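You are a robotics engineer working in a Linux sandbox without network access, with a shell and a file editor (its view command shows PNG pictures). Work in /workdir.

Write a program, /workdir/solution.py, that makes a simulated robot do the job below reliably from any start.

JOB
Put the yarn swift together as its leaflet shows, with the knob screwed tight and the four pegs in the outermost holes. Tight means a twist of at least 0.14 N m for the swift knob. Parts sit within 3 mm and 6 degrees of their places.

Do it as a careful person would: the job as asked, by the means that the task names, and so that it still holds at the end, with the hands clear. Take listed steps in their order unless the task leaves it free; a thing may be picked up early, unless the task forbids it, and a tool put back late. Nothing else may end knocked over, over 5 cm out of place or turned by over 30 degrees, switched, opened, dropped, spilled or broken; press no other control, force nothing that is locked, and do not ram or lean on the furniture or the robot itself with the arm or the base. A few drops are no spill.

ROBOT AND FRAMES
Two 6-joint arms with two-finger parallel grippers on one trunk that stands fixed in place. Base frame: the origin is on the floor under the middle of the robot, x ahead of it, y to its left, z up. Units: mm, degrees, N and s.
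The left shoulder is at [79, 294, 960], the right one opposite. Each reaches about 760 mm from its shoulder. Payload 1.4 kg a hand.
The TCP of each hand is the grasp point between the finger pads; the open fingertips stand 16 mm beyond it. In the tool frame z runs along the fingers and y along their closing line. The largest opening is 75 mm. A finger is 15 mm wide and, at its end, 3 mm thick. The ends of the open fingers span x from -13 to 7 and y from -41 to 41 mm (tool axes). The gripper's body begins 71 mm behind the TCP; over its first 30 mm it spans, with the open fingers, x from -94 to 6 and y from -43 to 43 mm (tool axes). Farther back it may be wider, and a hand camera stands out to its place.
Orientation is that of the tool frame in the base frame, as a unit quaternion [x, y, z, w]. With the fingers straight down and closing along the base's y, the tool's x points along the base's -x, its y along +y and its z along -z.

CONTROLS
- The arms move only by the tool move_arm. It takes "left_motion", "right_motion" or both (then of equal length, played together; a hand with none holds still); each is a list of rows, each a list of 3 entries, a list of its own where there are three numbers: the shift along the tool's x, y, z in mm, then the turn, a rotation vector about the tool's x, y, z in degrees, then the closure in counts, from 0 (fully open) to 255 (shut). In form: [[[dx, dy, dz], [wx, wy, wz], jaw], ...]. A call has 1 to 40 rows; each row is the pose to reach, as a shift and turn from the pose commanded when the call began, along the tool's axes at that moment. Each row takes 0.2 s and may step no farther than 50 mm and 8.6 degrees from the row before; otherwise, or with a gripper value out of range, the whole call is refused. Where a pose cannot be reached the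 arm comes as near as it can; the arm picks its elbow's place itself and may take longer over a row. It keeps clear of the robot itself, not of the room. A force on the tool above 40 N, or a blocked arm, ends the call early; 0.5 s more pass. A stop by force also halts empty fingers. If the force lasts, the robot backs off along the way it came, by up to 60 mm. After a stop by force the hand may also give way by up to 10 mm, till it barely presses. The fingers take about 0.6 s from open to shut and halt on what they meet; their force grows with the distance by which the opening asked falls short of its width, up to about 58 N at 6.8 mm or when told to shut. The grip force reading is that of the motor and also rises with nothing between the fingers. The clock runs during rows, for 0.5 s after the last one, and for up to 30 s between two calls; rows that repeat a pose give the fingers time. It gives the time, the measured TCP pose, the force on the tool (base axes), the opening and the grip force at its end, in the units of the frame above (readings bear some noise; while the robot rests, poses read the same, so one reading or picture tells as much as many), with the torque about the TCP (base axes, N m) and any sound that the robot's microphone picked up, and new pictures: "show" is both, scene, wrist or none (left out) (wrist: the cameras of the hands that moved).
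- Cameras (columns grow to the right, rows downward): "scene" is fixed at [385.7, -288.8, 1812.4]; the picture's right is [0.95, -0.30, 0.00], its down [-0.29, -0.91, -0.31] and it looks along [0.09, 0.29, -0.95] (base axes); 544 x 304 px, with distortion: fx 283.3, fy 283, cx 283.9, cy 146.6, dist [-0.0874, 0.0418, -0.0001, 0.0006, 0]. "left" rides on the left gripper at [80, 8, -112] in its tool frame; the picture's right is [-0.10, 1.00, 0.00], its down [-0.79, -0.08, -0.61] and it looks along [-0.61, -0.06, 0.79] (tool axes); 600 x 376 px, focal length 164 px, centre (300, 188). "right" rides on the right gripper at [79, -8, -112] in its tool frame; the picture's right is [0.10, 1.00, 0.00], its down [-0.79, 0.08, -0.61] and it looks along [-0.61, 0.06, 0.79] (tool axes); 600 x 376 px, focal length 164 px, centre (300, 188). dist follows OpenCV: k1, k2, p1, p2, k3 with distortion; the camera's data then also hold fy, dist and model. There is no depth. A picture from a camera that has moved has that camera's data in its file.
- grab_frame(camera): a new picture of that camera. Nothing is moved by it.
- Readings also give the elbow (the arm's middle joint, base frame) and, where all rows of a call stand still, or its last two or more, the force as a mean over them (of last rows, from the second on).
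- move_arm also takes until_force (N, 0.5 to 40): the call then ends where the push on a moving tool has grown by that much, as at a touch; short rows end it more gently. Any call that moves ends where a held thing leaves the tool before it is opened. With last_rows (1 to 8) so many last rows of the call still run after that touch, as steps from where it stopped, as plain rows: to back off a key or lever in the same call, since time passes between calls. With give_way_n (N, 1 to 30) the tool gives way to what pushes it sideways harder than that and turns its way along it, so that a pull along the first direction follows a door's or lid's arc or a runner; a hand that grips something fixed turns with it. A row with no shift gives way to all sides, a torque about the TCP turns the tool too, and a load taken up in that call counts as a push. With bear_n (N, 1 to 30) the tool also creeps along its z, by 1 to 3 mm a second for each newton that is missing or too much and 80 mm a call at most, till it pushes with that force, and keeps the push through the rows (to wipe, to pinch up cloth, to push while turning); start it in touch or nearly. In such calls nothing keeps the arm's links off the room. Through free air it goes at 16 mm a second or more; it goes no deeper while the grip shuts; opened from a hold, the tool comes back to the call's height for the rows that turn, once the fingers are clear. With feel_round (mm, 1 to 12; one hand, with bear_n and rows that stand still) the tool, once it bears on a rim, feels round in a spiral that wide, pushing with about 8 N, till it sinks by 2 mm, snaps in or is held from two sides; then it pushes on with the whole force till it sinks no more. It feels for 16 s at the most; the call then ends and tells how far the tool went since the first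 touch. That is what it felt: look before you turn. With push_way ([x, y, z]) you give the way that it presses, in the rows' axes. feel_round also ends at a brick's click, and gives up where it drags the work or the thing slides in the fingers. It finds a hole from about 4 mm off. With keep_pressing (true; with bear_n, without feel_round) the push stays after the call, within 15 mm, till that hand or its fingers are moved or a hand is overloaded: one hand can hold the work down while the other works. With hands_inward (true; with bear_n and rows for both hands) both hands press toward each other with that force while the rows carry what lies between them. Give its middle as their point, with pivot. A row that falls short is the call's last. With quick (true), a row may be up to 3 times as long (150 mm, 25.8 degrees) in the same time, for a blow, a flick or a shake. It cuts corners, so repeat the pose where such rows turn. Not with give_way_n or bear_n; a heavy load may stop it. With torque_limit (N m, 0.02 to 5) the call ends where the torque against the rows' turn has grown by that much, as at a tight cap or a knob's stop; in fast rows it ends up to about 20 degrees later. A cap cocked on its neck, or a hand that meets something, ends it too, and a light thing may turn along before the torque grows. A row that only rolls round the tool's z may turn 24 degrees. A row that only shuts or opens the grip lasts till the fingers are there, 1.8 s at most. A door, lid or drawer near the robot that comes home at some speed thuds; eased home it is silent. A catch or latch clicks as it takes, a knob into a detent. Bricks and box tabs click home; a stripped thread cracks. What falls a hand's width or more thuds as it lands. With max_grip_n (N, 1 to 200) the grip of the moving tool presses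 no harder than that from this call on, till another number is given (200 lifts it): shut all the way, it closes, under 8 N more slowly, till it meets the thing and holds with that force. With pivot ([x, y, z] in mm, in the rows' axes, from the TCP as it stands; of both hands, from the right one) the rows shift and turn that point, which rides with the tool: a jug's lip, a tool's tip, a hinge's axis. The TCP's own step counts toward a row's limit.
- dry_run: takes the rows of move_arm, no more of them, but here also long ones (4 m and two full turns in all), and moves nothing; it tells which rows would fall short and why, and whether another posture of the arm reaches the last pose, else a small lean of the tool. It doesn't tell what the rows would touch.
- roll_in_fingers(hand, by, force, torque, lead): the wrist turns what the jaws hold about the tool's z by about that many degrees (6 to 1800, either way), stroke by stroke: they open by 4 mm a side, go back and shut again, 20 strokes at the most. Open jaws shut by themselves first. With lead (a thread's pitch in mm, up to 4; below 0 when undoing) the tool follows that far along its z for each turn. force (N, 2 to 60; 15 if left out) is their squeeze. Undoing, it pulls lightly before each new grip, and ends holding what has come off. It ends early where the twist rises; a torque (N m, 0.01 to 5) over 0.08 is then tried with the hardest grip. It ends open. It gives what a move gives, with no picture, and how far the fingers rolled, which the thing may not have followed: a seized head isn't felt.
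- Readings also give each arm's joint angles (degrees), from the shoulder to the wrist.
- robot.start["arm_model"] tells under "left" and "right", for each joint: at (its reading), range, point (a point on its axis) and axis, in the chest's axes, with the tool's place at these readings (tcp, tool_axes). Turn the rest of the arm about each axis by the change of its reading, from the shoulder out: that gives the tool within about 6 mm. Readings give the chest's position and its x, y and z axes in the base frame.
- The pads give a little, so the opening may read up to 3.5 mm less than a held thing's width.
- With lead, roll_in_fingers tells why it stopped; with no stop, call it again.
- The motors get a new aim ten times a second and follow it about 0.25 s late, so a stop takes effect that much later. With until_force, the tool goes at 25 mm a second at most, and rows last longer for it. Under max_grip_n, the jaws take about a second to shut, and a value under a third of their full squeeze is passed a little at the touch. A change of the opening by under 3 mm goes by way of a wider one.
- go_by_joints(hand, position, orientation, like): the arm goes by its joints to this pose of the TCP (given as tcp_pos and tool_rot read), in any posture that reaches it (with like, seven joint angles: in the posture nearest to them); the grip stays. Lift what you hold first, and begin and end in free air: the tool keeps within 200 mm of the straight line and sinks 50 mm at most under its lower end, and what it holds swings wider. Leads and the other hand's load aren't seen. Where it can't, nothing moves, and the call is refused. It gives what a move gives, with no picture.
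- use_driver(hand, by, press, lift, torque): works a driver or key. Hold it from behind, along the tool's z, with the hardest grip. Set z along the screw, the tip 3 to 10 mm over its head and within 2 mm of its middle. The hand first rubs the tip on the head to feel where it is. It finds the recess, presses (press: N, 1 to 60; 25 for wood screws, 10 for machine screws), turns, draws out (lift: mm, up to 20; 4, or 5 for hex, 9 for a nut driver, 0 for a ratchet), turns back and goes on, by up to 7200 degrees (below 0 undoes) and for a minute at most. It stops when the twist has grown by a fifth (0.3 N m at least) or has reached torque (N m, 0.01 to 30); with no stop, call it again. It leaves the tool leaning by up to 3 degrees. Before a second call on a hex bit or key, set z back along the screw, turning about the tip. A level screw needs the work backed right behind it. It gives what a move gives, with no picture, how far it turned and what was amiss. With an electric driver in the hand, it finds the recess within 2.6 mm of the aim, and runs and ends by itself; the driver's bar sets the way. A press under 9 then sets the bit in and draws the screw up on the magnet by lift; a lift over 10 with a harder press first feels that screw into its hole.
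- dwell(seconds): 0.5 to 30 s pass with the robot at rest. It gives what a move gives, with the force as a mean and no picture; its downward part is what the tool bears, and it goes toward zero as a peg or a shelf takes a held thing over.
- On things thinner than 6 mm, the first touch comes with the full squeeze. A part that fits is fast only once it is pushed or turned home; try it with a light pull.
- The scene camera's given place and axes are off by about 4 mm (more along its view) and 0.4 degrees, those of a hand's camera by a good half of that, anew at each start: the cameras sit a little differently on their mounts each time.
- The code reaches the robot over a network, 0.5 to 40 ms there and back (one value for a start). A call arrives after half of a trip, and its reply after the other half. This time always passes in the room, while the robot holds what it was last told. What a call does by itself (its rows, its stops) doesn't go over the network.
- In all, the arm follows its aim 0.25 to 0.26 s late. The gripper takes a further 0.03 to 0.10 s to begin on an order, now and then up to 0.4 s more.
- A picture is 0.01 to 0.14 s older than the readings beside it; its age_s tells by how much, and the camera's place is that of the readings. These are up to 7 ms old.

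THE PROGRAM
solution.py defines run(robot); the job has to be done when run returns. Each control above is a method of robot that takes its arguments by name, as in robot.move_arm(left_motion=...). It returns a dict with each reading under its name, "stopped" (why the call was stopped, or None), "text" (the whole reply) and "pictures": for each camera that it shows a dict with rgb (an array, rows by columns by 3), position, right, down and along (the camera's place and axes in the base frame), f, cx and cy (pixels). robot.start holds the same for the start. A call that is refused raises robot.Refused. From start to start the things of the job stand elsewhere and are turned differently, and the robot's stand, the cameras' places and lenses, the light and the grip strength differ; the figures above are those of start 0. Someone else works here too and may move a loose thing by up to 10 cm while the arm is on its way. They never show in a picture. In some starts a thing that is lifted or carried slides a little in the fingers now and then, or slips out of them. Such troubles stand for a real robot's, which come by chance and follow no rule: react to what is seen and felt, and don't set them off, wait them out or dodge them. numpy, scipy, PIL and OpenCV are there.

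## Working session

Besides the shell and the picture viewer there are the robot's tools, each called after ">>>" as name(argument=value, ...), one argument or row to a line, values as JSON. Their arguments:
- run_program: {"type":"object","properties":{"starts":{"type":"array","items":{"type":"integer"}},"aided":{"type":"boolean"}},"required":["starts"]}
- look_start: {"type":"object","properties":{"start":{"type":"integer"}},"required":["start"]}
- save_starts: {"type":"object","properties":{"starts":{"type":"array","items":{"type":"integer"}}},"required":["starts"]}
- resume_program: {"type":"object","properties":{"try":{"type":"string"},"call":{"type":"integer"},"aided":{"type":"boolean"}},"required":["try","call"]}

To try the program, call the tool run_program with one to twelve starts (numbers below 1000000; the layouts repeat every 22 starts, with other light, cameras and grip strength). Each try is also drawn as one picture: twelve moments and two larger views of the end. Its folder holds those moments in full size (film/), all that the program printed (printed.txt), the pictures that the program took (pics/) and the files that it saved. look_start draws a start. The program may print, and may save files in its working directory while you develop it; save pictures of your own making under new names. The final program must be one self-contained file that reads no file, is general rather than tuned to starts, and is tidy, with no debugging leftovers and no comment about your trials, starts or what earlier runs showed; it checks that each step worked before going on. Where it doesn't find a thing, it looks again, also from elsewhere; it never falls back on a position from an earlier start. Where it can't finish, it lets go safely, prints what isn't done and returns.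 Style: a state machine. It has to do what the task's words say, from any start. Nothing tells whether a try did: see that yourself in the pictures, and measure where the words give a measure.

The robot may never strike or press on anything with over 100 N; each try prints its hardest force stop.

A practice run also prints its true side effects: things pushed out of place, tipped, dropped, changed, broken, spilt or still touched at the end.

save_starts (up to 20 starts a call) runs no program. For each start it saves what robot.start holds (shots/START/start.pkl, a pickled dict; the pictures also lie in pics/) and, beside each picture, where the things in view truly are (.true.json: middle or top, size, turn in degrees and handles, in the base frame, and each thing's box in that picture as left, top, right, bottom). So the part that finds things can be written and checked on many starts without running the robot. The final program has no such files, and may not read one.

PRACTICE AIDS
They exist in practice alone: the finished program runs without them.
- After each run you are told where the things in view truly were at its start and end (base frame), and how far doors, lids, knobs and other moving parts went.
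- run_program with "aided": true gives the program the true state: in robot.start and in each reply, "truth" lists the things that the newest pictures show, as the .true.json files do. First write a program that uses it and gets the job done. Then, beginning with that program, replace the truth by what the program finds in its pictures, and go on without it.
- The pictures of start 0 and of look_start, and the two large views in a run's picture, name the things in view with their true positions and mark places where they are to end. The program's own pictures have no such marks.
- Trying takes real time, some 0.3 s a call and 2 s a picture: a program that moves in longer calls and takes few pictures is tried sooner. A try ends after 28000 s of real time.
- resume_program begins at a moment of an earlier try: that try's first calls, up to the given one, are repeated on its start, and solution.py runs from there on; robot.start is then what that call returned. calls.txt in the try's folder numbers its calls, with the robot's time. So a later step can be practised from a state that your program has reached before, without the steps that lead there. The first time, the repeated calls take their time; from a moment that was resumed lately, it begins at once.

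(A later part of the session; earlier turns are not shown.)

```bash
cd /workdir/src; cat 70_skills.py
```

```text
# --------------------------------------------------------------------------------------- skills

SLIDE = np.array([3., .3, 3., 1., 4., 1.])
LOOSE = np.array([5., 5., 1.5, 3., 3., 2.])
STRIDE = 20
SNUG_TWIST, LEAST_TWIST, AMPLE_TWIST = .08, .17, .22
CIRCLES = spin(Z, np.arange(1, 25) * 30.)[:, :2, 0] * np.interp(range(24), (-1, 2, 20, 23), (0, 1, 1, 0))[:, None]
ROSETTE = spin(Z, np.arange(1, 31) * 6.)[:, :, 0] * np.sin(np.arange(1, 31) * np.pi / 6)[:, None]


class Lost(Trouble):
    """A part is not where it was thought to be."""

    def __init__(self, part):
        super().__init__(f'the {part.kind} is not where it was')
        self.part = part


class Worker(Finder):
    """What the hands can do with the parts."""

    def sight(self, hand, part, doubt=SLIDE):
        """Look at a part: it has to show where it is thought to be, unless something hides that place."""
        for width in (1, 2.5):
            fit, riders = self.look(hand, part, np.multiply(doubt, width)), self.riders(part)
            if fit and (fit.shown(*riders) < 2 or fit.match(*riders) > (.25 if part is hand.load else .37)):
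                return
        raise Lost(part)

    @staticmethod
    def check_place(part, planned):
        """Give a plan up if the part turns out to lie elsewhere; if far off, it has to be sought anew."""
        moved = norm(part.world()[:3, 3] - planned[:3, 3])
        if moved > 6:
            raise Lost(part) if moved > 20 else Trouble(f'the {part.kind} lies elsewhere')

    def pick(self, plan, fallen):
        """Close in on a part, looking on the way, and pinch it; a bar that may have fallen can lie either way up."""
        hand, part, views = plan.hand, plan.part, []
        first, clear = part.world(), part.shape.height - plan.grasp[2, 3] + 24

        def grasp(height=0.):
            return self.within_reach(hand, above(part.world() @ plan.grasp, height))

        self.make_room(hand)
        self.travel(hand, grasp(clear + 22), part.shape.width + FINGER_ROOM)
        for height in (clear, 0, 0, 0):
            self.sight(hand, part, FREE * 1.5 if part.parent else LOOSE)
            self.check_place(part, first)
            views.append(self.view)
            miss = hand.T[:3, 3] - grasp()[:3, 3]
            if norm(miss[:2]) < 2 and -2 < miss[2] < 1.2:
                break
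            hand.line(grasp(height), 8, trim=IN_AIR)
        if fallen and part.kind in OVERTURNED:
            self.tell_side(views, part)
        hand.grip(0, rows=6)
        if not -4 < hand.width - part.shape.width < 6:
            raise Lost(part)
        part.doubt(ON_PLANE * 1.5)
        self.sight(hand, part, FREE * 2)
        hand.origin = hand.T
        part.put(part.world(), hand.node, 0)
        rolled = np.degrees(np.arcsin(plan.grasp[2, 1])) * np.sign(plan.grasp[1, 1])
        hand.load, hand.hold = part, about(apply(part.T, Z * 9), spin(part.T[:3, 0], rolled / 2)) @ part.T

    def hold_out(self, hand):
        """Hold a bar on its side over the board, where the other hand has most ways to get at its far face."""
        bar, own, (holds, awkward) = hand.load, inv(hand.load.T), grasps(hand.load.kind)
        holds = holds[(awkward < 2.5) & (abs(holds[:, 0, 3] - own[0, 3]) > HANDS_APART)]
        x, y, yaw, roll = grid((400, 450, 500), (-100, -50, 0, 50, 100), range(0, 360, 10), (-90, 90)).T
        poses = pose(spin(Z, yaw) @ spin(X, roll), np.c_[x, y, np.full(len(x), 975)])
        poses = poses[(hand.calibration.inverse(poses[:, None] @ above(own, np.array([0, 60])))[1] > 16).all(1)]
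        takes = poses[:, None, None] @ bar.shape.underside() @ above(holds[:, None], np.array([0, 90]))
        ways = (self.other(hand).calibration.inverse(takes)[1] > 16).all(2).sum(1)
        if not ways.any():
            raise Trouble(f'the hands cannot pass the {bar.kind} over')
        self.travel(hand, poses[ways.argmax()] @ own)
        self.look(hand)

    def take_over(self, plan):
        """Pinch a bar that the other hand holds out, and draw that hand back."""
        hand, giver, bar = plan.hand, self.other(plan.hand), plan.part

        def grasp(away):
            return bar.world() @ bar.shape.underside() @ above(plan.grasp, away)

        self.travel(hand, self.within_reach(hand, grasp(90)), OPEN)
        try:
            for away in (45, 20, 0, 0):
                self.sight(hand, bar, FREE * 2)
                hand.line(grasp(away), 8, trim=IN_AIR)
            hand.grip(0, rows=6)
            if abs(hand.width - bar.shape.width) > 5:
                raise Trouble(f'the fingers did not meet the {bar.kind}')
        except Trouble:
            hand.grip(OPEN)
            hand.line(self.within_reach(hand, grasp(60)))
            raise
        back, lay = bar.world() @ above(inv(bar.T), 60), giver.origin @ bar.T
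        bar.put(bar.world() @ bar.shape.underside(), hand.node, 0)
        bar.overturned, giver.load, hand.load, hand.hold, hand.origin = False, None, bar, bar.T, lay @ inv(bar.T)
        giver.grip(OPEN)
        giver.line(back)
        self.park(giver)

    def let_go(self, hand, parent=None):
        """Open the fingers; the part rides on the parent from now on."""
        part, hand.load = hand.load, None
        part.put(part.world(), parent, FREE * 1.5)
        hand.grip(part.shape.width + 12)

    def leave(self, hand, part):
        """Lift the open fingers clear of a part."""
        top = apply(part.world(), part.shape.hull())[:, 2].max()
        self.rise(hand, max(top + 34 - hand.T[2, 3], 10))

    def put_back(self, hand):
        """Set the held part down where it was taken from."""
        part = hand.load
        if norm(hand.T[:2, 3] - hand.origin[:2, 3]) > 15:
            self.rise(hand, max(BOARD_TOP + BOLT_TIP + 12 - part.world()[2, 3], 10))
            self.travel(hand, self.within_reach(hand, above(hand.origin, 30)))
        hand.trace(between(hand.T, hand.origin, eased(40, 4)))
        self.let_go(hand)
        self.leave(hand, part)

    def back_off(self, hand):
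        """Open the fingers and lift them from among the things."""
        if hand.adrift or self.clearance(hand.T, hand.width) < 15:
            hand.grip(min(hand.width + 12, OPEN))
            self.rise(hand, 60)

    def miss(self, hand, seat):
        """Where the held part is, seen from its seat."""
        return untwist(inv(seat()) @ hand.load.world())

    def hover(self, hand, seat, height, offset=1.3, turn=3.):
        """Bring the held part to just above a height over its seat, to within an offset and a turn."""
        part = hand.load
        for margin in (9, 5, 4, 4, 4):
            self.sight(hand, part, SLIDE * GIVE_IN_FINGERS.get(part.kind, 1))
            miss = self.miss(hand, seat)
            if norm(miss[:2]) < offset and abs(miss[5]) < turn and miss[2] < height + 11:
                break
            hand.line(above(seat(), height + margin) @ inv(part.T), 4, trim=IN_AIR)

    def approach(self, hand, seat, mouth):
        """Carry the held part over its seat; it meets bolt or hole `mouth` mm above that."""
        if norm(self.miss(hand, seat)[:2]) > 15:
            self.rise(hand, 25)
            self.travel(hand, self.within_reach(hand, above(seat(), mouth + 22) @ inv(hand.load.T)))
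        else:
            self.rise(hand, max(mouth + 6 - self.miss(hand, seat)[2], 4))
        self.hover(hand, seat, mouth)

    def feel(self, hand, seat, height, size):
        """Lead the held part to and fro over the bolt's tip, with so light a touch that it slides."""
        heights = height + np.linspace(.5, -3.5, len(ROSETTE))
        hand.trace(above(shift(size * ROSETTE) @ seat(), heights) @ inv(hand.load.T), trim=SLIDING)

    def wiggle(self, hand, seat, height, size):
        """Press the held part down and work it round the bolt, rocking it as it goes."""
        way = twist(CIRCLES @ [(size, 0, 0, 0, 2, 0), (0, size, 0, 2, 0, 0)])
        tools = above(seat(), height + 9) @ way @ shift(-9 * Z) @ inv(hand.load.T)
        hand.trace(self.within_reach(hand, tools), push=-3 * Z, at=seat()[:3, 3])

    def let_down(self, hand, seat, goal):
        """Lower the held part to a height over its seat, or till it sticks: short steps keep the force low."""
        height = self.miss(hand, seat)[2]
        while True:
            step = max(height - 9, goal)
            hand.line(above(seat(), step) @ inv(hand.load.T), 4)
            last, height = height, self.miss(hand, seat)[2]
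            if step == goal or last - height < 2:
                return

    def sink(self, hand, seat, goal, search=None, sizes=(), slack=0.):
        """Get the held part down to a height over its seat, searching where it sticks; tells whether it got there.

        Each search adds some slack to the height that will do.
        """
        for searches, size in enumerate((*sizes, None)):
            self.let_down(hand, seat, goal - 3)
            self.sight(hand, hand.load)
            miss = self.miss(hand, seat)
            if norm(miss[:2]) > 7:
                break
            if miss[2] < goal + 2.5 + slack * searches:
                return True
            if size:
                search(hand, seat, miss[2], size)
        return False

    def thread(self, hand, seat, mouth):
        """Get the hole of the held part over the bolt and slide it down to its seat."""
        for _ in range(4):
            miss = self.miss(hand, seat)
            if miss[2] > mouth - 12 or norm(miss[:2]) > 7:
                self.approach(hand, seat, mouth)
                if not self.sink(hand, seat, mouth - 6.5, self.feel, (3, 4)):
                    continue
            if hand.load.kind in NOTCH:
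                if not self.sink(hand, seat, 25):
                    continue
                self.hover(hand, seat, 10, 4, .6)
            if self.sink(hand, seat, 0, self.wiggle, (7, 9), 1.7):
                return
        raise Trouble(f'the {hand.load.kind} does not go down the bolt')

    def catch_thread(self, hand, mouth):
        """Set the held knob on the bolt and turn it till a light pull no longer lifts it."""
        knob, rim = hand.load, mouth
        first, last = self.stroke(hand, inv(knob.T))
        sweep = min(first - last, 70)

        def seat(turned=0.):
            return self.on_bolt(BOLT_TIP - mouth, start - turned)

        def height():
            self.look(hand)
            return self.miss(hand, seat)[2]

        for start in last + sweep + (first - last - sweep) * np.array([.4, 0, .8]):
            self.approach(hand, seat, mouth)
            hand.line(above(seat(), rim - 5) @ inv(knob.T), 3)
            level = height()
            for size in (2.5, 3.5, 4.5):
                if level > rim - 1.7:
                    sliding = shift(size * ROSETTE) @ above(seat(), rim - 4)
                    hand.trace(sliding @ inv(knob.T), push=-1.5 * Z, trim=SLIDING)
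                    level = height()
            turn = above(seat(sweep * eased(sweep, 8)), level) @ inv(knob.T)
            hand.trace(turn, push=-5 * Z)
            level = height()
            hand.trace(above(hand.T, 3 * eased(3, 3)), push=3 * Z)
            if height() < level + 2.5 and norm(self.miss(hand, seat)[:2]) < 4:
                hand.trace(above(seat(sweep), [level]) @ inv(knob.T))
                return
            rim = np.clip(level, mouth - 3, mouth + 3)
        raise Trouble('the knob does not catch the thread')

    @staticmethod
    @contextlib.contextmanager
    def rocking(bar):
        """For the time of a look, allow for a bar being pushed down at one end."""
        known = bar.cov
        bar.doubt((0, 0, 0, 0, 1, 0))
        try:
            yield
        finally:
            bar.T, bar.cov = upright(bar.T), known

    @staticmethod
    def correct_hold(hand, rise):
        """A touch has shown the held part to be higher than it looked: move it along the line of sight."""
        sight = hand.mount.T[:3, 3] - hand.load.T[:3, 3]
        hand.hold = shift(sight * rise / (hand.T[2, :3] @ sight)) @ hand.load.T

    def plug(self, hand, seat, arm):
        """Sweep the held peg's pin over the hole till it drops in, and push it home against the rocking arm."""
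        peg, sweep = hand.load, 3.5 * np.sin(np.linspace(0, 2 * np.pi, 13)[1:])

        def measure():
            """The seat on the rocked arm, the peg's offset from it, and how far the peg stands over it."""
            with self.rocking(arm):
                self.sight(hand, arm, (0, 0, 0, 0, 2, 0))
                rocked, height = seat(), self.miss(hand, seat)[2]
            off = (peg.world() - rocked)[:3, 3] * (1, 1, 0)
            return between(seat(), rocked, 2 / max(lean(rocked), 2)), off, height if norm(off) < 5 else np.inf

        hole, _, depth = measure() if norm(self.miss(hand, seat)[:3]) < PIN else (None, None, np.inf)
        for home in (3, 4.5, 6):
            if depth > 11.5:
                self.approach(hand, seat, PIN)
                hand.line(above(seat(), 9) @ inv(peg.T), 3)
            along, across = arm.world()[:3, :2].T
            aim_off = np.zeros(3)
            for aside in np.outer((0, 0, 1.3, -1.3), across):
                if depth > 11.5:
                    hand.trace(shift(np.outer(sweep, along) + aside + aim_off) @ above(seat(), 9) @ inv(peg.T))
                    hole, offset, depth = measure()
                    aim_off = np.clip(aim_off + .7 * (aside - offset), -3.5, 3.5)
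            if depth <= 11.5:
                hand.line(above(hole, -3) @ inv(peg.T), 3)
                hole, _, depth = measure()
                if depth < home:
                    return
            elif depth < PIN + 8:
                self.correct_hold(hand, PIN - depth)
        raise Trouble('the peg does not go into its hole')

    def pull(self, part):
        """Hook the shut fingers behind a bar that lies far off and draw it nearer; tells whether that could be done."""
        T, best, ways = part.world(), None, np.arange(0, 130, STRIDE)
        inward, hull = T[:3, 1] * -np.sign(T[0, 1]), part.shape.hull()
        behind = [thing for thing in self.things.values() if thing.shape.length == part.shape.length
                  and thing.shape.distance(apply(inv(thing.world()) @ shift(-inward * 10) @ T, hull)).min() < 4]

        def stride(start, offset):
            """The bar's pose after one more stride: off its middle, the hook also turns it."""
            turn = np.degrees(STRIDE / part.shape.length) * np.tanh(offset / 30) * np.cross(T[:3, 0], inward)[2] * 1.3
            return shift(inward * STRIDE) @ about(apply(start, X * offset), spin(Z, turn)) @ start

        def free(at):
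            """Whether the bar is clear at a pose, but for a twin that it lies against already."""
            return self.gaps(apply(above(at, np.array([8, 45])), hull), [part, *behind]).min() > 3

        offset, heading, pitch, roll = grid(range(-200, 201, 20), range(-30, 31, 15), range(30, 56, 5), (-90, 0, 90)).T
        R = aim(bearing(-inward) + heading, pitch) @ spin(Z, roll)
        beyond = part.shape.width / 2 + 5 + 15 * np.tan(np.radians(pitch + 8))
        starts = pose(R, T[:3, 3] + np.outer(offset, T[:3, 0]) - np.outer(beyond, inward) + Z * 3.5 - R @ (2, 0, 16))
        for hand in self.hands:
            room = np.minimum(hand.calibration.inverse(starts)[1], hand.calibration.inverse(above(starts, 22))[1])
            cost = np.where(room > 4, 14 / np.maximum(room, 4) + abs(offset) / 30 + pitch / 12, np.inf)
            for i in np.argsort(cost):
                if cost[i] - ways[-1] / 15 >= (best[0] if best else np.inf):
                    break
                if self.clearance(starts[i], 0) > -2.5 and free(stride(T, offset[i])):
                    clear = self.clearance(above(shift(np.outer(ways + 6, inward)) @ starts[i], 3), 0, [part]) > 2
                    way = ways[np.cumprod(clear) > 0].max(initial=0)
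                    if way and (best is None or cost[i] - way / 15 < best[0]):
                        best = cost[i] - way / 15, hand, starts[i], offset[i], way
        if best is None:
            return False
        _, hand, start, offset, way = best
        self.make_room(hand)
        self.travel(hand, self.within_reach(hand, above(start, 40)), 0)
        for height in (20, 0, 0, 0):
            self.sight(hand, part, ON_PLANE * 5)
            self.check_place(part, T)
            if hand.T[2, 3] < start[2, 3] + 1.5:
                break
            hand.line(above(start, height), 8)
        gone = 0
        while gone < way and free(stride(part.world(), offset)):
            gone += STRIDE
            hand.line(shift(inward * (gone + 5) - Z * 2) @ start, 7, push=inward * 2 - Z * 3)
            part.put(stride(part.world(), offset), None, (3, 1, 0, 0, 0, 0))
            part.doubt((0, 5, 0, 0, 0, 2.5), part.world() @ shift(X * offset))
            self.look(hand, part, ON_PLANE * 6)
        hand.line(self.within_reach(hand, shift(inward * (gone - 6) + Z * 25) @ start))
        self.sight(hand, part, (6, 20, 0, 0, 0, 5))
        return True

    def turn_arms(self, angle):
        """Straddle a spoke with the fingers and lead it round the bolt; a pinch at the end keeps it from coasting."""
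        lower, best = self.things['lower'], None
        turning = self.riders(lower)
        arms = [thing for thing in turning if thing.shape.boxes]
        spokes = [0, 180, 90, 270][:2 * len(arms)]
        spoke, radius, heading, pitch = grid(spokes, (80, 110, 140), (0, 180), range(-10, 41, 10)).T
        R = aim(heading, pitch)
        holds = pose(spin(Z, spoke)) @ pose(R, np.outer(radius, X) + Z * 6 - R @ (2, 0, 16))
        for share in (1, 2, 3, 4):
            arc = lower.world() @ pose(spin(Z, np.linspace(0, angle / share, 7)))[:, None] @ holds
            for hand in self.hands:
                room = np.minimum(hand.calibration.inverse(arc)[1].min(0),
                                  hand.calibration.inverse(above(arc[[0, -1]], 25))[1].min(0))
                cost = np.where(room > 6, 40 / np.maximum(room, 6) + abs(pitch - 15) / 30 - radius / 100, np.inf)
                for i in np.argsort(cost):
                    if cost[i] >= (best[0] if best else np.inf):
                        break
                    way_in = above(arc[0, i], np.array([0, 20, 40]))
                    if (self.clearance(way_in, 46, arms).min() > 12
                            and self.clearance(arc[:, i], 46, turning).min() > 4):
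                        best = cost[i], hand, holds[i]
            if best:
                break
        else:
            raise Trouble('no hand can turn the arms')
        _, hand, hold = best
        self.make_room(hand)
        self.travel(hand, self.within_reach(hand, above(lower.world() @ hold, 40)), 46)
        for height in (18, 0):
            self.sight(hand, lower, Z_TURN * 4)
            hand.line(above(lower.world() @ hold, height), 8)
        hand.grip(33)
        arc = lower.world() @ pose(spin(Z, angle / share * eased(abs(angle / share), 5)))
        hand.trace(arc @ hold)
        lower.T = lower.T @ pose(spin(Z, angle / share))
        lower.doubt(Z_TURN * 2)
        self.things['base'].doubt(ON_PLANE * 2)
        hand.grip(0, 10, rows=5)
        hand.grip(44)
        self.rise(hand, 35)
        self.sight(hand, lower, Z_TURN * 8)

    def on_bolt(self, height, yaw=0.):
        """An upright pose on the bolt, at a height over the board."""
        return shift(self.things['base'].world()[:3, 3] + Z * height) @ pose(spin(Z, yaw))

    def stroke(self, hand, hold):
        """The first and last yaw of the widest clockwise turn of the knob that a hand can follow."""
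        ahead = bearing(self.on_bolt(0)[:3, 3] - hand.kinematics.points[0]) - bearing(-hold[:3, 0])
        yaws = ahead + np.arange(-90, 91, 4)
        tools = self.on_bolt(72, yaws) @ hold
        room = np.minimum(hand.calibration.inverse(tools)[1], hand.calibration.inverse(above(tools, 20))[1] + 4)
        blocked = np.flatnonzero(np.r_[1, (room < 10) | (self.clearance(tools, 44, [self.things['knob']]) < 1), 1])
        i = np.argmax(np.diff(blocked))
        return yaws[max(blocked[i + 1] - 2, 0)], yaws[blocked[i]]

    def tighten(self):
        """Screw the knob down, stroke by stroke, till it takes more than the twist that is asked.

        The twist is the torque beyond what the free strokes read, which is the friction of the wrist.
        """
        knob, base = self.things['knob'], self.things['base']

        def merit(option):
            _, hold, first, last = option
            return min(first - last, 160) - 60 * abs(hold[2, 0] + .25)

        holds = above(grasps('knob')[0][:26:2], 2)
        hand, hold, first, last = max(((hand, hold, *self.stroke(hand, hold)) for hand in self.hands for hold in holds),
                                      key=merit)
        if first - last < 24:
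            raise Trouble('no hand can turn the knob')

        def tools(start, end, rate=7.5):
            return self.on_bolt(knob.T[2, 3], np.linspace(start, end, int(abs(end - start) / rate) + 2)[1:]) @ hold

        self.make_room(hand)
        self.travel(hand, self.within_reach(hand, self.on_bolt(knob.T[2, 3] + 35, first) @ hold), 46)
        yaw, snug, idle = first, False, [.06]
        for _ in range(int(3200 / (first - last)) + 6):
            base.doubt((1, 1, 0, 0, 0, 6 if snug else 2))
            self.sight(hand, knob, FREE * 2)
            hand.line(self.on_bolt(knob.T[2, 3], yaw) @ hold, 6)
            hand.grip(0, 22 if snug else 13, rows=3)
            if abs(hand.width - knob.shape.width) > 4:
                raise Trouble('the fingers did not meet the knob')
            pieces = int((first - last) / (46 if knob.T[2, 3] > 73.5 else 16)) + 1
            for end in yaw - np.arange(6, 19, 3) if snug else np.linspace(first, last, pieces + 1)[1:]:
                hand.trace(tools(yaw, end, 3 if snug else 7.5), push=-5 * Z)
                knob.T[2, 3] = max(knob.T[2, 3] - (yaw - end) / 360, 72.5)
                yaw, torque = end, hand.torque[2] - np.median(idle)
                if torque > (AMPLE_TWIST if snug else SNUG_TWIST):
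                    break
                idle += [] if snug else [hand.torque[2]]
            if snug and torque > LEAST_TWIST:
                hand.trace(tools(yaw, yaw), 2, jaw=jaw_for(46))
                self.rise(hand, 35)
                self.sight(hand, knob, FREE)
                self.find_feet([self.view])
                return
            snug = torque > SNUG_TWIST
            back = (first + last) / 2 + 10 if snug else first
            hand.trace(tools(yaw, back), 3, jaw=jaw_for(46))
            yaw = back
            knob.doubt((0, 0, .3, 0, 0, 0))
        raise Trouble('the knob does not get tight')
```

```bash
cd /workdir/src; cat 80_job.py; cat 40_hand.py
```

```text
# -------------------------------------------------------------------------------------- the job

STACK = dict(foot=0, spacer=20, lower=42, upper=42, washer=60, knob=72)
ANY_YAW = np.arange(0, 360, 15.)
EASY = 5.5
TRIES = 10


class Job(Worker):
    """The leaflet's steps as a state machine: each state is a method that returns the next one."""

    def __init__(self, robot):
        super().__init__(robot)
        self.done, self.failures, self.moves = set(), collections.Counter(), collections.Counter()
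        self.step, self.trouble = 'survey', None
        self.plan = self.holder = self.place = None

    def run(self):
        """Step through the states. No error gets past here, so that the hands never stay shut on a part."""
        state = self.begin
        while state:
            try:
                state = state()
            except Exception as trouble:
                self.trouble = trouble
                self.failures[self.step] += 1
                spare = TRIES - self.failures[self.step]
                state = self.recover if spare > 0 else self.give_up if spare > -4 else None
        if self.left_to_do():
            print(f'Not done: {", ".join(self.left_to_do())}; {self.trouble}.')

    def left_to_do(self):
        return [step for step in ('survey', *STACK, 'tightening', *PEGS, 'inspection') if step not in self.done]

    def mouth(self):
        """How far over its seat the present part meets the bolt or the hole."""
        return PIN if self.step in PEGS else BOLT_TIP - STACK[self.step] - NOTCH.get(self.step, 0)

    def seat(self):
        """The world pose planned for the present part."""
        return self.holder.world() @ self.place

    def seated(self, part):
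        """The present part on its seat; the knob may be at any height of the thread, the lower arm at any yaw."""
        if self.step == 'knob':
            return above(self.seat(), np.clip(part.T[2, 3] - STACK['knob'], 0, self.mouth()))
        if self.step == 'lower':
            return self.on_bolt(STACK['lower'], bearing(part.world()[:3, 0]))
        return self.seat()

    def seats(self):
        """Where the present part may go: what it would ride on, its pose on that, and a cost."""
        base, lower, upper = (self.things[name] for name in ('base', 'lower', 'upper'))
        if self.step in PEGS:
            taken = [self.things[peg].world()[:3, 3] for peg in PEGS if peg in self.done]
            return [(arm, pose(spin(Z, yaw), (x, 0, arm.shape.height - PIN)), 0)
                    for arm in (lower, upper) for x in (-OUTER_HOLE, OUTER_HOLE) for yaw in ANY_YAW
                    if all(norm(apply(arm.world(), X * x) - place) > 20 for place in taken)]
        if self.step in ('foot', 'upper'):
            return [(base if self.step == 'foot' else lower, pose(spin(Z, yaw)), 0) for yaw in (90, 270)]
        if self.step == 'lower':
            aside = 105 if upper.world()[1, 3] > 0 else 75
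            return [(base, inv(base.world()) @ self.on_bolt(STACK['lower'], yaw), abs(wrap(yaw - aside, 180)) / 5)
                    for yaw in ANY_YAW if self.arms_clear(np.array([yaw]))]
        return [(base, pose(spin(Z, yaw), Z * STACK[self.step]), 0) for yaw in ANY_YAW]

    def arms_clear(self, yaws):
        """Whether the crossed arms pass everything that isn't part of the swift at these yaws."""
        base, arms = self.things['base'], [self.things['lower'], self.things['upper']]
        cross = self.on_bolt(STACK['lower'], np.r_[yaws, yaws + 90])
        own = self.riders(base) + arms
        return self.gaps(apply(cross, SHAPES['lower'].hull()), own).min() > 6

    def planned(self):
        """Work out how to take the present part to a seat; tells whether there is a way."""
        holders, places, costs = zip(*self.seats())
        seats = np.array([holder.world() @ place for holder, place in zip(holders, places)])
        lift = self.mouth() + NOTCH.get(self.step, 0) + 10
        variety = self.failures[self.step] // 2 * 3
        self.plan = self.best_plan(self.things[self.step], seats, lift, np.array(costs), variety)
        if self.plan:
            self.holder, self.place = holders[self.plan.seat], places[self.plan.seat]
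        return self.plan is not None

    def skew(self):
        """By how much the arms have to turn to lie over the feet."""
        lower, upper = self.things['lower'], self.things['upper']
        play = wrap(bearing(upper.T[:3, 0]), 90) if upper.parent is lower else 0
        return -wrap(bearing(lower.T[:3, 0]) + play / 2, 90)

    def may_turn(self, angle):
        yaw = bearing(self.things['lower'].world()[:3, 0])
        return self.arms_clear(yaw + np.linspace(0, angle, 2 + int(abs(angle) / 3)))

    def turn_by(self, angle):
        """Turn the arms by about an angle, in as many goes as it takes."""
        lower = self.things['lower']
        for _ in range(6):
            before = bearing(lower.T[:3, 0])
            self.turn_arms(angle)
            angle -= wrap(bearing(lower.T[:3, 0]) - before)
            if abs(angle) < 8:
                return

    def entered(self, hand):
        """Whether the held part has got onto the bolt or into its hole."""
        miss = self.miss(hand, self.seat)
        return norm(miss[:2]) < 5 and miss[2] < self.mouth() - (12 if self.step in PEGS else 5)

    def regain(self, part):
        """Look for a lost part from above: first where it was, with what it rides on, then everywhere."""
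        bottom = part.lineage()[-1]
        hand = self.hands[int(part.world()[1, 3] < 0)]
        riders = self.riders(bottom)
        for _ in itertools.islice(self.overlook(hand), 1, 2):
            for sigma in ((6, 6, 0, 0, 0, 4), (35, 35, 0, 0, 0, 18)) if len(riders) > 1 else ():
                fit = self.look(hand, bottom, sigma)
                if fit and fit.match(*riders) > .6:
                    if fit.shown(part) < 5 or fit.match(part) > .35:
                        return
                    bottom = part
                    break
        self.search(next(name for name, thing in self.things.items() if thing is bottom))

    # The states

    def begin(self):
        """Find the parts."""
        self.survey()
        self.done.add('survey')
        return self.choose

    def choose(self):
        """Go on with the first step that isn't done."""
        if not self.left_to_do():
            return self.withdraw
        self.step = self.left_to_do()[0]
        return dict(survey=self.begin, tightening=self.screw_down, inspection=self.inspect).get(self.step, self.fetch)

    def fetch(self):
        """Pick the present part up, if a hand can take it to its place with ease."""
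        if self.step not in self.things:
            self.search(self.step)
        if not self.planned() or self.plan.cost > EASY + 7 * self.moves[self.step]:
            return self.bring_in_reach
        self.pick(self.plan, self.failures[self.step] > 0)
        return self.insert

    def bring_in_reach(self):
        """Turn the arms out of the way, or draw a far bar nearer."""
        lower, part, plan = self.things['lower'], self.things[self.step], self.plan
        self.moves[self.step] += 1
        if self.moves[self.step] < 6:
            now = lower.T
            for angle in sorted(self.skew() + np.arange(-90, 91, 22.5), key=lambda a: abs(a) - 40 * (a == self.skew())):
                if 'lower' in self.done and abs(angle) > 8 and self.may_turn(angle):
                    lower.T = now @ pose(spin(Z, angle))
                    helps, lower.T = self.planned() and (plan is None or self.plan.cost < plan.cost - 3), now
                    if helps and (self.plan.cost < EASY or not part.shape.boxes):
                        self.turn_by(angle)
                        return self.fetch
            if part.shape.boxes and self.pull(part):
                return self.fetch
        if plan is None:
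            raise Trouble(f'no hand can take the {self.step} to its place')
        return self.fetch

    def turn_over(self):
        """Right a bar that is held upside down, by passing it to the other hand."""
        self.hold_out(next(hand for hand in self.hands if hand.load))
        if not self.planned():
            raise Trouble(f'the other hand cannot take the {self.step} to its place')
        self.take_over(self.plan)
        return self.insert

    def insert(self):
        """Bring the held part to its seat and let go."""
        if self.things[self.step].overturned:
            return self.turn_over
        hand = self.plan.hand
        if self.step in PEGS:
            self.plug(hand, self.seat, self.holder)
        elif self.step == 'knob':
            self.catch_thread(hand, self.mouth())
        else:
            self.thread(hand, self.seat, self.mouth())
        self.let_go(hand, self.holder)
        return self.verify

    def verify(self):
        """See that the part sits where it belongs now that it is let go."""
        hand, part = self.plan.hand, self.plan.part
        part.put(self.seated(part), self.holder, (.6, .6, .8, .7, .7, 1))
        with self.rocking(self.holder):
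            self.sight(hand, part, (1, 1, 4, 1, 1, 2))
        self.leave(hand, part)
        if norm((part.world() - self.seated(part))[:3, 3]) > 4.5 or lean(part.T) > 6:
            raise Trouble(f'the {self.step} does not sit right')
        part.put(self.seated(part), self.holder, (.6, .6, .3, *[.7 * (self.step in PEGS)] * 2, 0))
        self.done.add(self.step)
        return self.choose

    def screw_down(self):
        """Turn the knob tight."""
        self.tighten()
        self.done.add('tightening')
        return self.choose

    def inspect(self):
        """Turn the arms over the feet and look the swift over from both sides."""
        for _ in range(4):
            if abs(self.skew()) < 1.7:
                break
            self.turn_arms(self.skew())
        views = [view for hand in self.hands for view in itertools.islice(self.overlook(hand), 1, 2)]
        self.find_feet(views)
        fit = Fit(views, list(self.things.values()), (2,))
        for name in ('foot', 'lower', 'upper', 'knob', *PEGS):
            if fit.shown(self.things[name]) > 8 and fit.match(self.things[name]) < .3:
                raise Trouble(f'the {name} does not show in its place')
        if abs(self.skew()) > 3:
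            raise Trouble('the arms do not lie over the feet')
        self.done.add('inspection')
        return self.choose

    def recover(self):
        """After a trouble: go on with a part that is still held, else draw back and find what is lost."""
        lost = self.trouble.part if isinstance(self.trouble, Lost) else None
        for hand in self.hands:
            part = hand.load
            if part and hand.width < part.shape.width - 6:
                part.put(upright(above(part.world(), BOARD_TOP - part.world()[2, 3])), None, 0)
                hand.load, lost = None, part
            elif part and self.failures[self.step] % 2 and lost is None:
                return self.insert
            elif part and self.entered(hand):
                self.let_go(hand, self.holder)
                return self.verify
            elif part and self.step in PEGS:
                return self.insert
            elif part:
                self.put_back(hand)
                lost = part
            self.back_off(hand)
        if lost:
            self.regain(lost)
        return self.choose

    def withdraw(self):
        """End with the hands clear."""
        for hand in self.hands:
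            self.park(hand)

    def give_up(self):
        """Leave a held part on the bolt or in its hole if it has got that far, else put it back."""
        for hand in self.hands:
            part = hand.load
            if part and self.entered(hand):
                self.let_go(hand, self.holder)
                self.leave(hand, part)
            elif part:
                self.put_back(hand)
            self.back_off(hand)
        return self.withdraw


def run(robot):
    Job(robot).run()
# ----------------------------------------------------------------------------------------- arms

class Kinematics:
    """The arm as its readings describe it."""

    JOINTS = [0, 1, 3, 4, 5, 6]

    def __init__(self, start, side):
        model, chest = start['arm_model'][side], frame(start['chest axes'], start['chest position'])
        self.at, self.limits, points, axes = (np.array(model[key], float)[self.JOINTS]
                                              for key in ('at', 'range', 'point', 'axis'))
        self.points, self.axes = apply(chest, points), unit(axes @ chest[:3, :3].T)
        self.tool = chest @ frame(model['tool_axes'], model['tcp'])
        self.outward = np.cross(self.axes[1], Z)
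        self.wrist = self.points[4] + self.axes[4] * ((self.points[5] - self.points[4]) @ self.axes[4])
        upper, fore = self.flat(np.diff(self.points[1:4], axis=0))
        self.length, self.straight = abs(upper) + abs(fore), self.at[2] + np.angle(fore / upper, True)

    def flat(self, v):
        """Vectors in the plane of the arm, as complex numbers."""
        return v @ self.outward + 1j * v[..., 2]

    def links(self, q):
        R = rot(self.axes * (q - self.at)[..., None])
        turns = pose(R, self.points - (R @ self.points[..., None])[..., 0])
        return np.stack(list(itertools.accumulate(np.moveaxis(turns, -3, 0), np.matmul)), -3)

    def forward(self, q):
        return self.links(q)[..., -1, :, :] @ self.tool

    def screws(self, q):
        """The joints' axes and the motion of the TCP for a radian of each."""
        links = self.links(q)
        axes = (links[..., :3, :3] @ self.axes[..., None])[..., 0]
        points = (links[..., :3, :3] @ self.points[..., None])[..., 0] + links[..., :3, 3]
        return axes, np.cross(axes, (links[..., -1:, :, :] @ self.tool)[..., :3, 3] - points)

    def inverse(self, T):
        """Joint angles with the elbow up, and the mm of reach left."""
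        def angle(a, b, axis):
            return np.degrees(np.arctan2(np.cross(a, b) @ axis, b @ a))

        p, flat = self.points, self.flat
        wrist = apply(T @ inv(self.tool), self.wrist) - p[0]
        turn = wrap(bearing(wrist) - bearing(self.outward))
        back = spin(-Z, turn)
        wrist, R = (back @ wrist[..., None])[..., 0] + p[0], back @ T[..., :3, :3]
        pitch = np.angle(flat(R[..., 2]) / flat(self.tool[:3, 2]))
        target = flat(wrist - p[1]) - flat(self.wrist - p[3]) * np.exp(1j * pitch)
        upper, fore = flat(p[2] - p[1]), flat(p[3] - p[2])
        a, b, c = abs(upper), abs(fore), abs(target)
        rise = np.angle(target) + np.arccos(np.clip((a * a + c * c - b * b) / (2 * a * c), -1, 1))
        shoulder = np.angle(upper) - rise
        elbow = np.angle(fore) - np.angle(target - a * np.exp(1j * rise)) - shoulder
        R = spin(self.axes[1], np.degrees(pitch)) @ R
        sway = angle(self.tool[:3, 2], R[..., 2], self.axes[4])
        roll = angle(self.tool[:3, 0], (spin(-self.axes[4], sway) @ R)[..., 0], self.axes[5])
< truncated lines 326-343 >
...rray([0, 30, 75, 70, 90, 0])

    def __init__(self, kinematics):
        self.kinematics = kinematics
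        spread = np.diag(self.SIGMA)
        spread[self.SHIFT, :24:4] = -np.radians(kinematics.screws(self.MIDDLE)[1].T) * self.SIGMA[:24:4]
        self.prior = spread @ spread.T
        self.x, self.cov = np.zeros(len(self.SIGMA)), self.prior

    def terms(self, q, lag):
        """The error of each joint for a unit of each unknown."""
        axes, motions = self.kinematics.screws(q)
        own = np.stack(np.broadcast_arrays(1., (q - self.MIDDLE) / 57, np.tanh(lag / .2), -motions[..., 2] / 300), -1)
        shifts = np.degrees(inv(np.concatenate([motions, axes], -1))[..., :3, :].swapaxes(-1, -2))
        return np.concatenate([(np.eye(6)[:, :, None] * own[..., None, :, :]).reshape(q.shape + (24,)), shifts], -1)

    def offsets(self, q, lag):
        return self.terms(q, lag) @ self.x[self.JOINTS]

    def ends(self):
        origin = shift(self.kinematics.points[0])
        return origin @ twist(self.x[self.FOOT]) @ inv(origin), twist(self.x[self.TOOL] + self.x[self.LOCAL])

    def forward(self, true_q):
        foot, tool = self.ends()
        return foot @ self.kinematics.forward(true_q) @ tool

    def reading(self, true_q, lag=0., rounds=4):
        """What the joints read at these true angles, and the mm of reach that the shift uses up there."""
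        straight = self.kinematics.straight
        q = np.maximum(true_q - self.x[:24:4], (-360, -360, 45, -360, 20, -360))
        for _ in range(rounds):
            terms = self.terms(q, lag)
            shifted = terms[..., self.SHIFT] @ self.x[self.SHIFT]
            plain, bend = true_q - terms[..., :24] @ self.x[:24], q[..., 2] - straight
            strength, wanted = shifted[..., 2] * bend, plain[..., 2] - straight
            bend = np.maximum((wanted + np.sqrt(np.maximum(wanted ** 2 - 4 * strength, 0))) / 2, 5)
            extra = strength / bend - shifted[..., 2]
            q = plain - shifted - np.multiply.outer(extra, (0, -.5, 1, -.5, 0, 0))
        return q, np.maximum(strength, 0) * np.radians(1) ** 2 * self.kinematics.length / 2

    def inverse(self, T):
        """True joint angles for world poses, and the room left: mm of reach or degrees to a limit."""
        foot, tool = self.ends()
        q, reach = self.kinematics.inverse(inv(foot) @ T @ inv(tool))
        read, used = self.reading(q, rounds=2)
        low, high = self.kinematics.limits.T
        to_limit = np.minimum(np.minimum(q, read) - low, high - np.maximum(q, read)).min(-1)
        return q, np.minimum(reach - used, 2 * to_limit)

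    def possible(self, true_q):
        """The nearest true joint angles that lie within the joints' ranges."""
        read = self.reading(true_q, rounds=2)[0]
        return true_q + np.clip(read, *(self.kinematics.limits + (1.5, -1.5)).T) - read

    def rates(self, q, lag):
        """The tool's motion, in its own axes, for each unknown."""
        true_q = q + self.offsets(q, lag)
        T = self.kinematics.forward(true_q)
        axes, motions = self.kinematics.screws(true_q)
        axes, motions = np.vstack([axes, np.zeros((3, 3)), np.eye(3)]), np.radians(motions)
        motions = np.vstack([motions, np.eye(3), np.radians(np.cross(np.eye(3), T[:3, 3] - self.kinematics.points[0]))])
        screws = np.c_[motions @ T[:3, :3], axes @ T[:3, :3]].T
        return np.c_[screws[:, :6] @ self.terms(q, lag), screws[:, 6:], np.eye(6), np.eye(6)]

    def moved(self, degrees):
        """Forget what held only near the posture that the arm has left."""
        fade = np.ones(len(self.x))
        fade[self.LOCAL] = np.exp(-degrees / 25 - .02)
        self.x *= fade
        self.cov = self.cov * np.outer(fade, fade) + np.diag((1 - fade ** 2 + 2e-5) * self.SIGMA ** 2)

    def learn(self, q, lag, T, cov):
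        """Take over a tool pose T, known to within cov, that a fit has made of this filter's own guess."""
        for _ in range(3):
            rates = self.rates(q, lag)
            guess = rates @ self.cov @ rates.T
            gain = self.cov @ rates.T @ inv(guess)
            self.x += gain @ untwist(inv(self.forward(q + self.offsets(q, lag))) @ T)
        self.cov = self.cov - gain @ (guess - cov) @ gain.T


OPEN = 74.9
MOUNTS = dict(left=(79.56, 7.84, -111.79, -28.44, -31.37, 91.79), right=(79.49, -7.8, -111.35, -30.58, -27.72, 81.09))
FINGER_OUTLINE = np.array([[11., 20.57, -61.85], [7.42, 23.96, -54.83], [6.63, 7.24, -12.75], [6.93, 1.6, 16.42],
                           [-1.26, -.07, 15.44], [-14.67, -.02, 3.84], [-50.98, 2.07, -39.08]])
FINGER_SECTIONS = [(16, -2, 3), (8, -11, 3.5), (0, -18, 5), (-13, -29, 7.5), (-27, -41, 13), (-40, -52, 18),
                   (-55, -75, 24)]
FINGER = np.vstack([grid(np.linspace(far, 7, 3), (0, thick), (z,)) for z, far, thick in FINGER_SECTIONS])


def on_both_fingers(points, width):
    return [(points + Y * width / 2) * (1, side, 1) for side in (-1, 1)]


def gripper_balls(width):
    """Centres and radii of balls that stand for the fingers, the body, the wrist and the camera."""
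    body = grid(np.linspace(-88, 2, 6), np.linspace(-1, 1, 7) * (37 + width / 4), (-68, -92))
    rest = [(-44, 0, -120, 34), (-44, 0, -166, 38), (82, 0, -114, 24), (50, 0, -122, 10), (25, 0, -128, 10)]
    fingers = np.vstack(on_both_fingers(FINGER, width))
    return np.vstack([np.c_[fingers, np.zeros(len(fingers))], np.c_[body, np.full(len(body), 8)], rest])


class FingerView(View):
    """A picture in which the outline of the open fingers is looked for, in the tool's frame."""

    def edges(self, things, of=None):
        parts = [(points, tangents * side) for side, outline in zip((-1, 1), on_both_fingers(FINGER_OUTLINE, OPEN))
                 for points, tangents in map(Shape.segment, outline, outline[1:])]
        points, tangents = (np.vstack(column) for column in zip(*parts))
        uv, normal, _ = self.facing(points, tangents)
        return dict(point=points, uv=uv, normal=normal, owner=np.zeros(len(uv), int), weight=np.ones(len(uv)),
                    expect=np.tile(X * .6, (len(uv), 1)))


class Hand:
    """One arm with its gripper and camera, moved in the world frame."""

    FRICTION = np.array([[-.2, -1., -.45, -.35, -.38, -.33], [.25, .62, .35, .33, .48, .33]])
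    STIFFNESS = np.array([1400, 1400, 1400, 350, 250, 250])

    def __init__(self, robot, side):
        self.robot, self.side = robot, side
        self.kinematics = Kinematics(robot.start, side)
        self.calibration = Calibration(self.kinematics)
        self.node = Node(np.eye(4))
        self.mount = Node(twist(MOUNTS[side]), None, (2.2, 2.2, 2.2, .25, .25, .25))
        self.finger_views = [FingerView(robot.start['pictures'][side], self.mount)]
        self.command = self.q = self.joints_of(robot.start)
        self.jaw, self.adrift, self.strain, self.bias = 0, False, np.zeros(6), np.zeros(6)
        self.load = self.hold = self.origin = None
        self.read(robot.start)

    @property
    def T(self):
        return self.node.T

    @property
    def lag(self):
        return self.command - self.q

    @property
    def true_q(self):
        return self.q + self.calibration.offsets(self.q, self.lag)

    def joints_of(self, reply):
        R = Rotation.from_quat(reply[self.side + '_tool_rot']).as_matrix()
        return self.kinematics.inverse(pose(R, reply[self.side + '_tcp_pos']))[0]

    def read(self, reply):
        last, self.q = self.q, self.joints_of(reply)
        self.width, self.torque = reply[self.side + '_width'], reply[self.side + '_torque']
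        self.predict(norm(self.q - last))

    def predict(self, degrees_moved):
        self.calibration.moved(degrees_moved)
        self.node.T = self.calibration.forward(self.true_q)
        rates = self.calibration.rates(self.q, self.lag)
        self.node.cov = rates @ self.calibration.cov @ rates.T

    def unsettle(self):
        """Trust the calibration less."""
        self.calibration.cov = self.calibration.cov + .05 * self.calibration.prior
        self.predict(0.)

    def limbs(self):
        """Sets of points whose hulls hold the arm's links."""
        links, cube = self.kinematics.links(self.true_q), grid(*[(-1, 1)] * 3)
        joints = [apply(link, point) for link, point in zip(links, self.kinematics.points[:5])]
        balls = gripper_balls(OPEN)
        gripper = apply(self.T, (balls[:, None, :3] + (balls[:, None, 3:] + 8) * cube).reshape(-1, 3))
        return [np.vstack([a + 48 * cube, b + 48 * cube]) for a, b in zip(joints, joints[1:])] + [gripper]

    def measure_mount(self, picture):
        """Find where the camera sits, from the open fingers in its pictures."""
        self.finger_views.append(FingerView(picture, self.mount))
        fingers = [Node(np.eye(4))]
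        align(self.finger_views[-1:], fingers, self.mount)
        fit = Fit(self.finger_views, fingers, (3, 2))
        if fit.match(*fingers) > .4:
            fit.keep()
            self.finger_views = None

    def view(self):
        """A new picture from the hand's camera, with the gripper left out."""
        picture = self.robot.grab_frame(camera=self.side)['pictures'][self.side]
        self.predict(0.)
        if self.finger_views and self.width > OPEN - 1:
            self.measure_mount(picture)
        view = View(picture, Node(self.mount.T, self.node))
        for part in (FINGER[:24], FINGER[18:]):
            for finger in on_both_fingers(part, self.width):
                view.hide(apply(self.T, finger))
        slides = max(52, self.width / 2 + 25)
        for block in (((-60, 11), (-slides, slides), (-58, -66)), ((-60, 0), (-47, 47), (-66, -105)),
                      ((-60, -12), (-33, 33), (-95, -170))):
            view.hide(apply(self.T, grid(*block)))
        return view

    def learn(self):
        self.calibration.learn(self.q, self.lag, self.node.T, self.node.cov)

    def send(self, commands, jaws, **options):
        """Play joint commands, one a row; raises Stopped if the robot stops on the way."""
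        commands = np.clip(commands, *(self.kinematics.limits + (.5, -.5)).T)
        rows, last_jaw, way = [], self.jaw, np.vstack([self.command, commands])
        tools, errors = self.kinematics.forward(way), self.calibration.offsets(way, 0.)
        for last, command, jaw, step, change in zip(way, commands, jaws, untwist(inv(tools[:-1]) @ tools[1:]),
                                                    np.diff(errors, axis=0)):
            n = int(max(norm(step[:3]) / 44, norm(step[3:]) / 7.8, abs(change).max() / .9)) + 1
            rows += [(last + (command - last) * k / n, jaw if k == n else last_jaw) for k in range(1, n + 1)]
            last_jaw = jaw
        for first in range(0, len(rows), 40):
            part, jaws = zip(*rows[first:first + 40])
            steps = untwist(inv(self.kinematics.forward(self.command)) @ self.kinematics.forward(np.array(part)))
            motion = [[step[:3].tolist(), step[3:].tolist(), int(jaw)] for step, jaw in zip(steps, jaws)]
            reply = self.robot.move_arm(**{self.side + '_motion': motion}, **options)
            self.command, self.jaw = part[-1], jaws[-1]
            stop = reply['stopped'] or 'out of reach' in reply['text'] and 'a row fell short'
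            if stop:
                self.command, self.adrift = self.joints_of(reply), True
            self.read(reply)
            if stop:
                raise Stopped(f'the {self.side} arm stopped: {stop}')

    def lead(self, path):
        """Commands for a path of true joint angles, each ahead by what friction will hold the joint back."""
        weight, middle = (WEIGHTS.get(self.load.kind, 0), apply(self.load.T, Z * 9)) if self.load else (0, np.zeros(3))
        axes, motions = self.kinematics.screws(path)
        levers = self.kinematics.forward(path)[:, None, :3, :3] @ middle
        sags = weight * (motions + np.cross(axes, levers))[..., 2] / self.STIFFNESS + self.bias
        held_back, lags = np.clip(self.lag - self.strain - sags[0], *self.FRICTION * 1.8), []
        for step, sag in zip(np.diff(np.vstack([self.true_q, path]), axis=0), sags):
            change = np.where(step > 0, self.FRICTION[1], self.FRICTION[0]) - held_back
            held_back = held_back + change * np.minimum(abs(step) / np.where(change * step > 0, .3, 1.), 1)
            lags.append(sag + held_back)
        return self.calibration.reading(path, np.array(lags))[0] + lags

    def follow(self, path, jaw=None, push=(0, 0, 0), at=None, trim=0., **options):
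        """Go along a path of true joint angles, with the soft joints strained so as to push with a force (N).

        Of what the tool then falls short, the share `trim` (one for each world axis) is made up for from now on.
        """
        axes, motions = self.kinematics.screws(path)
        moment = np.zeros(3) if at is None else np.cross(at - self.T[:3, 3], push)
        strain = (motions @ push + axes @ moment) / self.STIFFNESS
        self.bias = self.bias * np.exp(-abs(path[-1] - self.true_q).max() / 100)
        commands, jaws = self.lead(path) + strain, np.broadcast_to(self.jaw if jaw is None else jaw, len(path))
        self.strain = strain[-1]
        self.send([*commands, commands[-1]], [*jaws, jaws[-1]], **options)
        rates = np.c_[np.radians(motions[-1]), axes[-1]]
        self.bias = np.clip(self.bias + ((path[-1] - self.true_q) @ rates * trim) @ inv(rates), -.6, .6)

    def trace(self, tools, wait=0, **options):
        """Go through poses, one a row, after some rows in which only the fingers move."""
        path = self.calibration.inverse(tools)[0]
        self.follow(np.vstack([np.tile(self.true_q, (wait, 1)), path]), **options)

    def line(self, goal, speed=12., **options):
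        """Go straight to a pose, by at most `speed` mm a row."""
        step = untwist(inv(self.T) @ goal)
        shares = eased(max(norm(step[:3]) / speed, norm(step[3:]) / 4), 1)
        path, room = self.calibration.inverse(between(self.T, goal, shares))
        if room[-1] < 1 or room.min() < min(room[0], 1) - 1:
            raise Trouble(f'the {self.side} arm cannot reach that far')
        self.follow(path, **options)

    def grip(self, width, force=200., rows=4):
        """Move only the fingers."""
        self.send([self.command] * rows, [jaw_for(width)] * rows, max_grip_n=force)

    def anchor(self):
        """After a stop the commanded pose is unknown: name it anew. Only in free air."""
        T = self.kinematics.forward(self.q)
        reply = self.robot.go_by_joints(hand=self.side, position=T[:3, 3].tolist(),
                                        orientation=Rotation.from_matrix(T[:3, :3]).as_quat().tolist())
        self.command, self.adrift = self.q, False
        self.read(reply)


def jaw_for(width):
    """The closure in counts for an opening."""
    return round(float(np.interp(width, (0, 16, 31.2, 46, OPEN), (255, 200, 150, 100, 0))))
```

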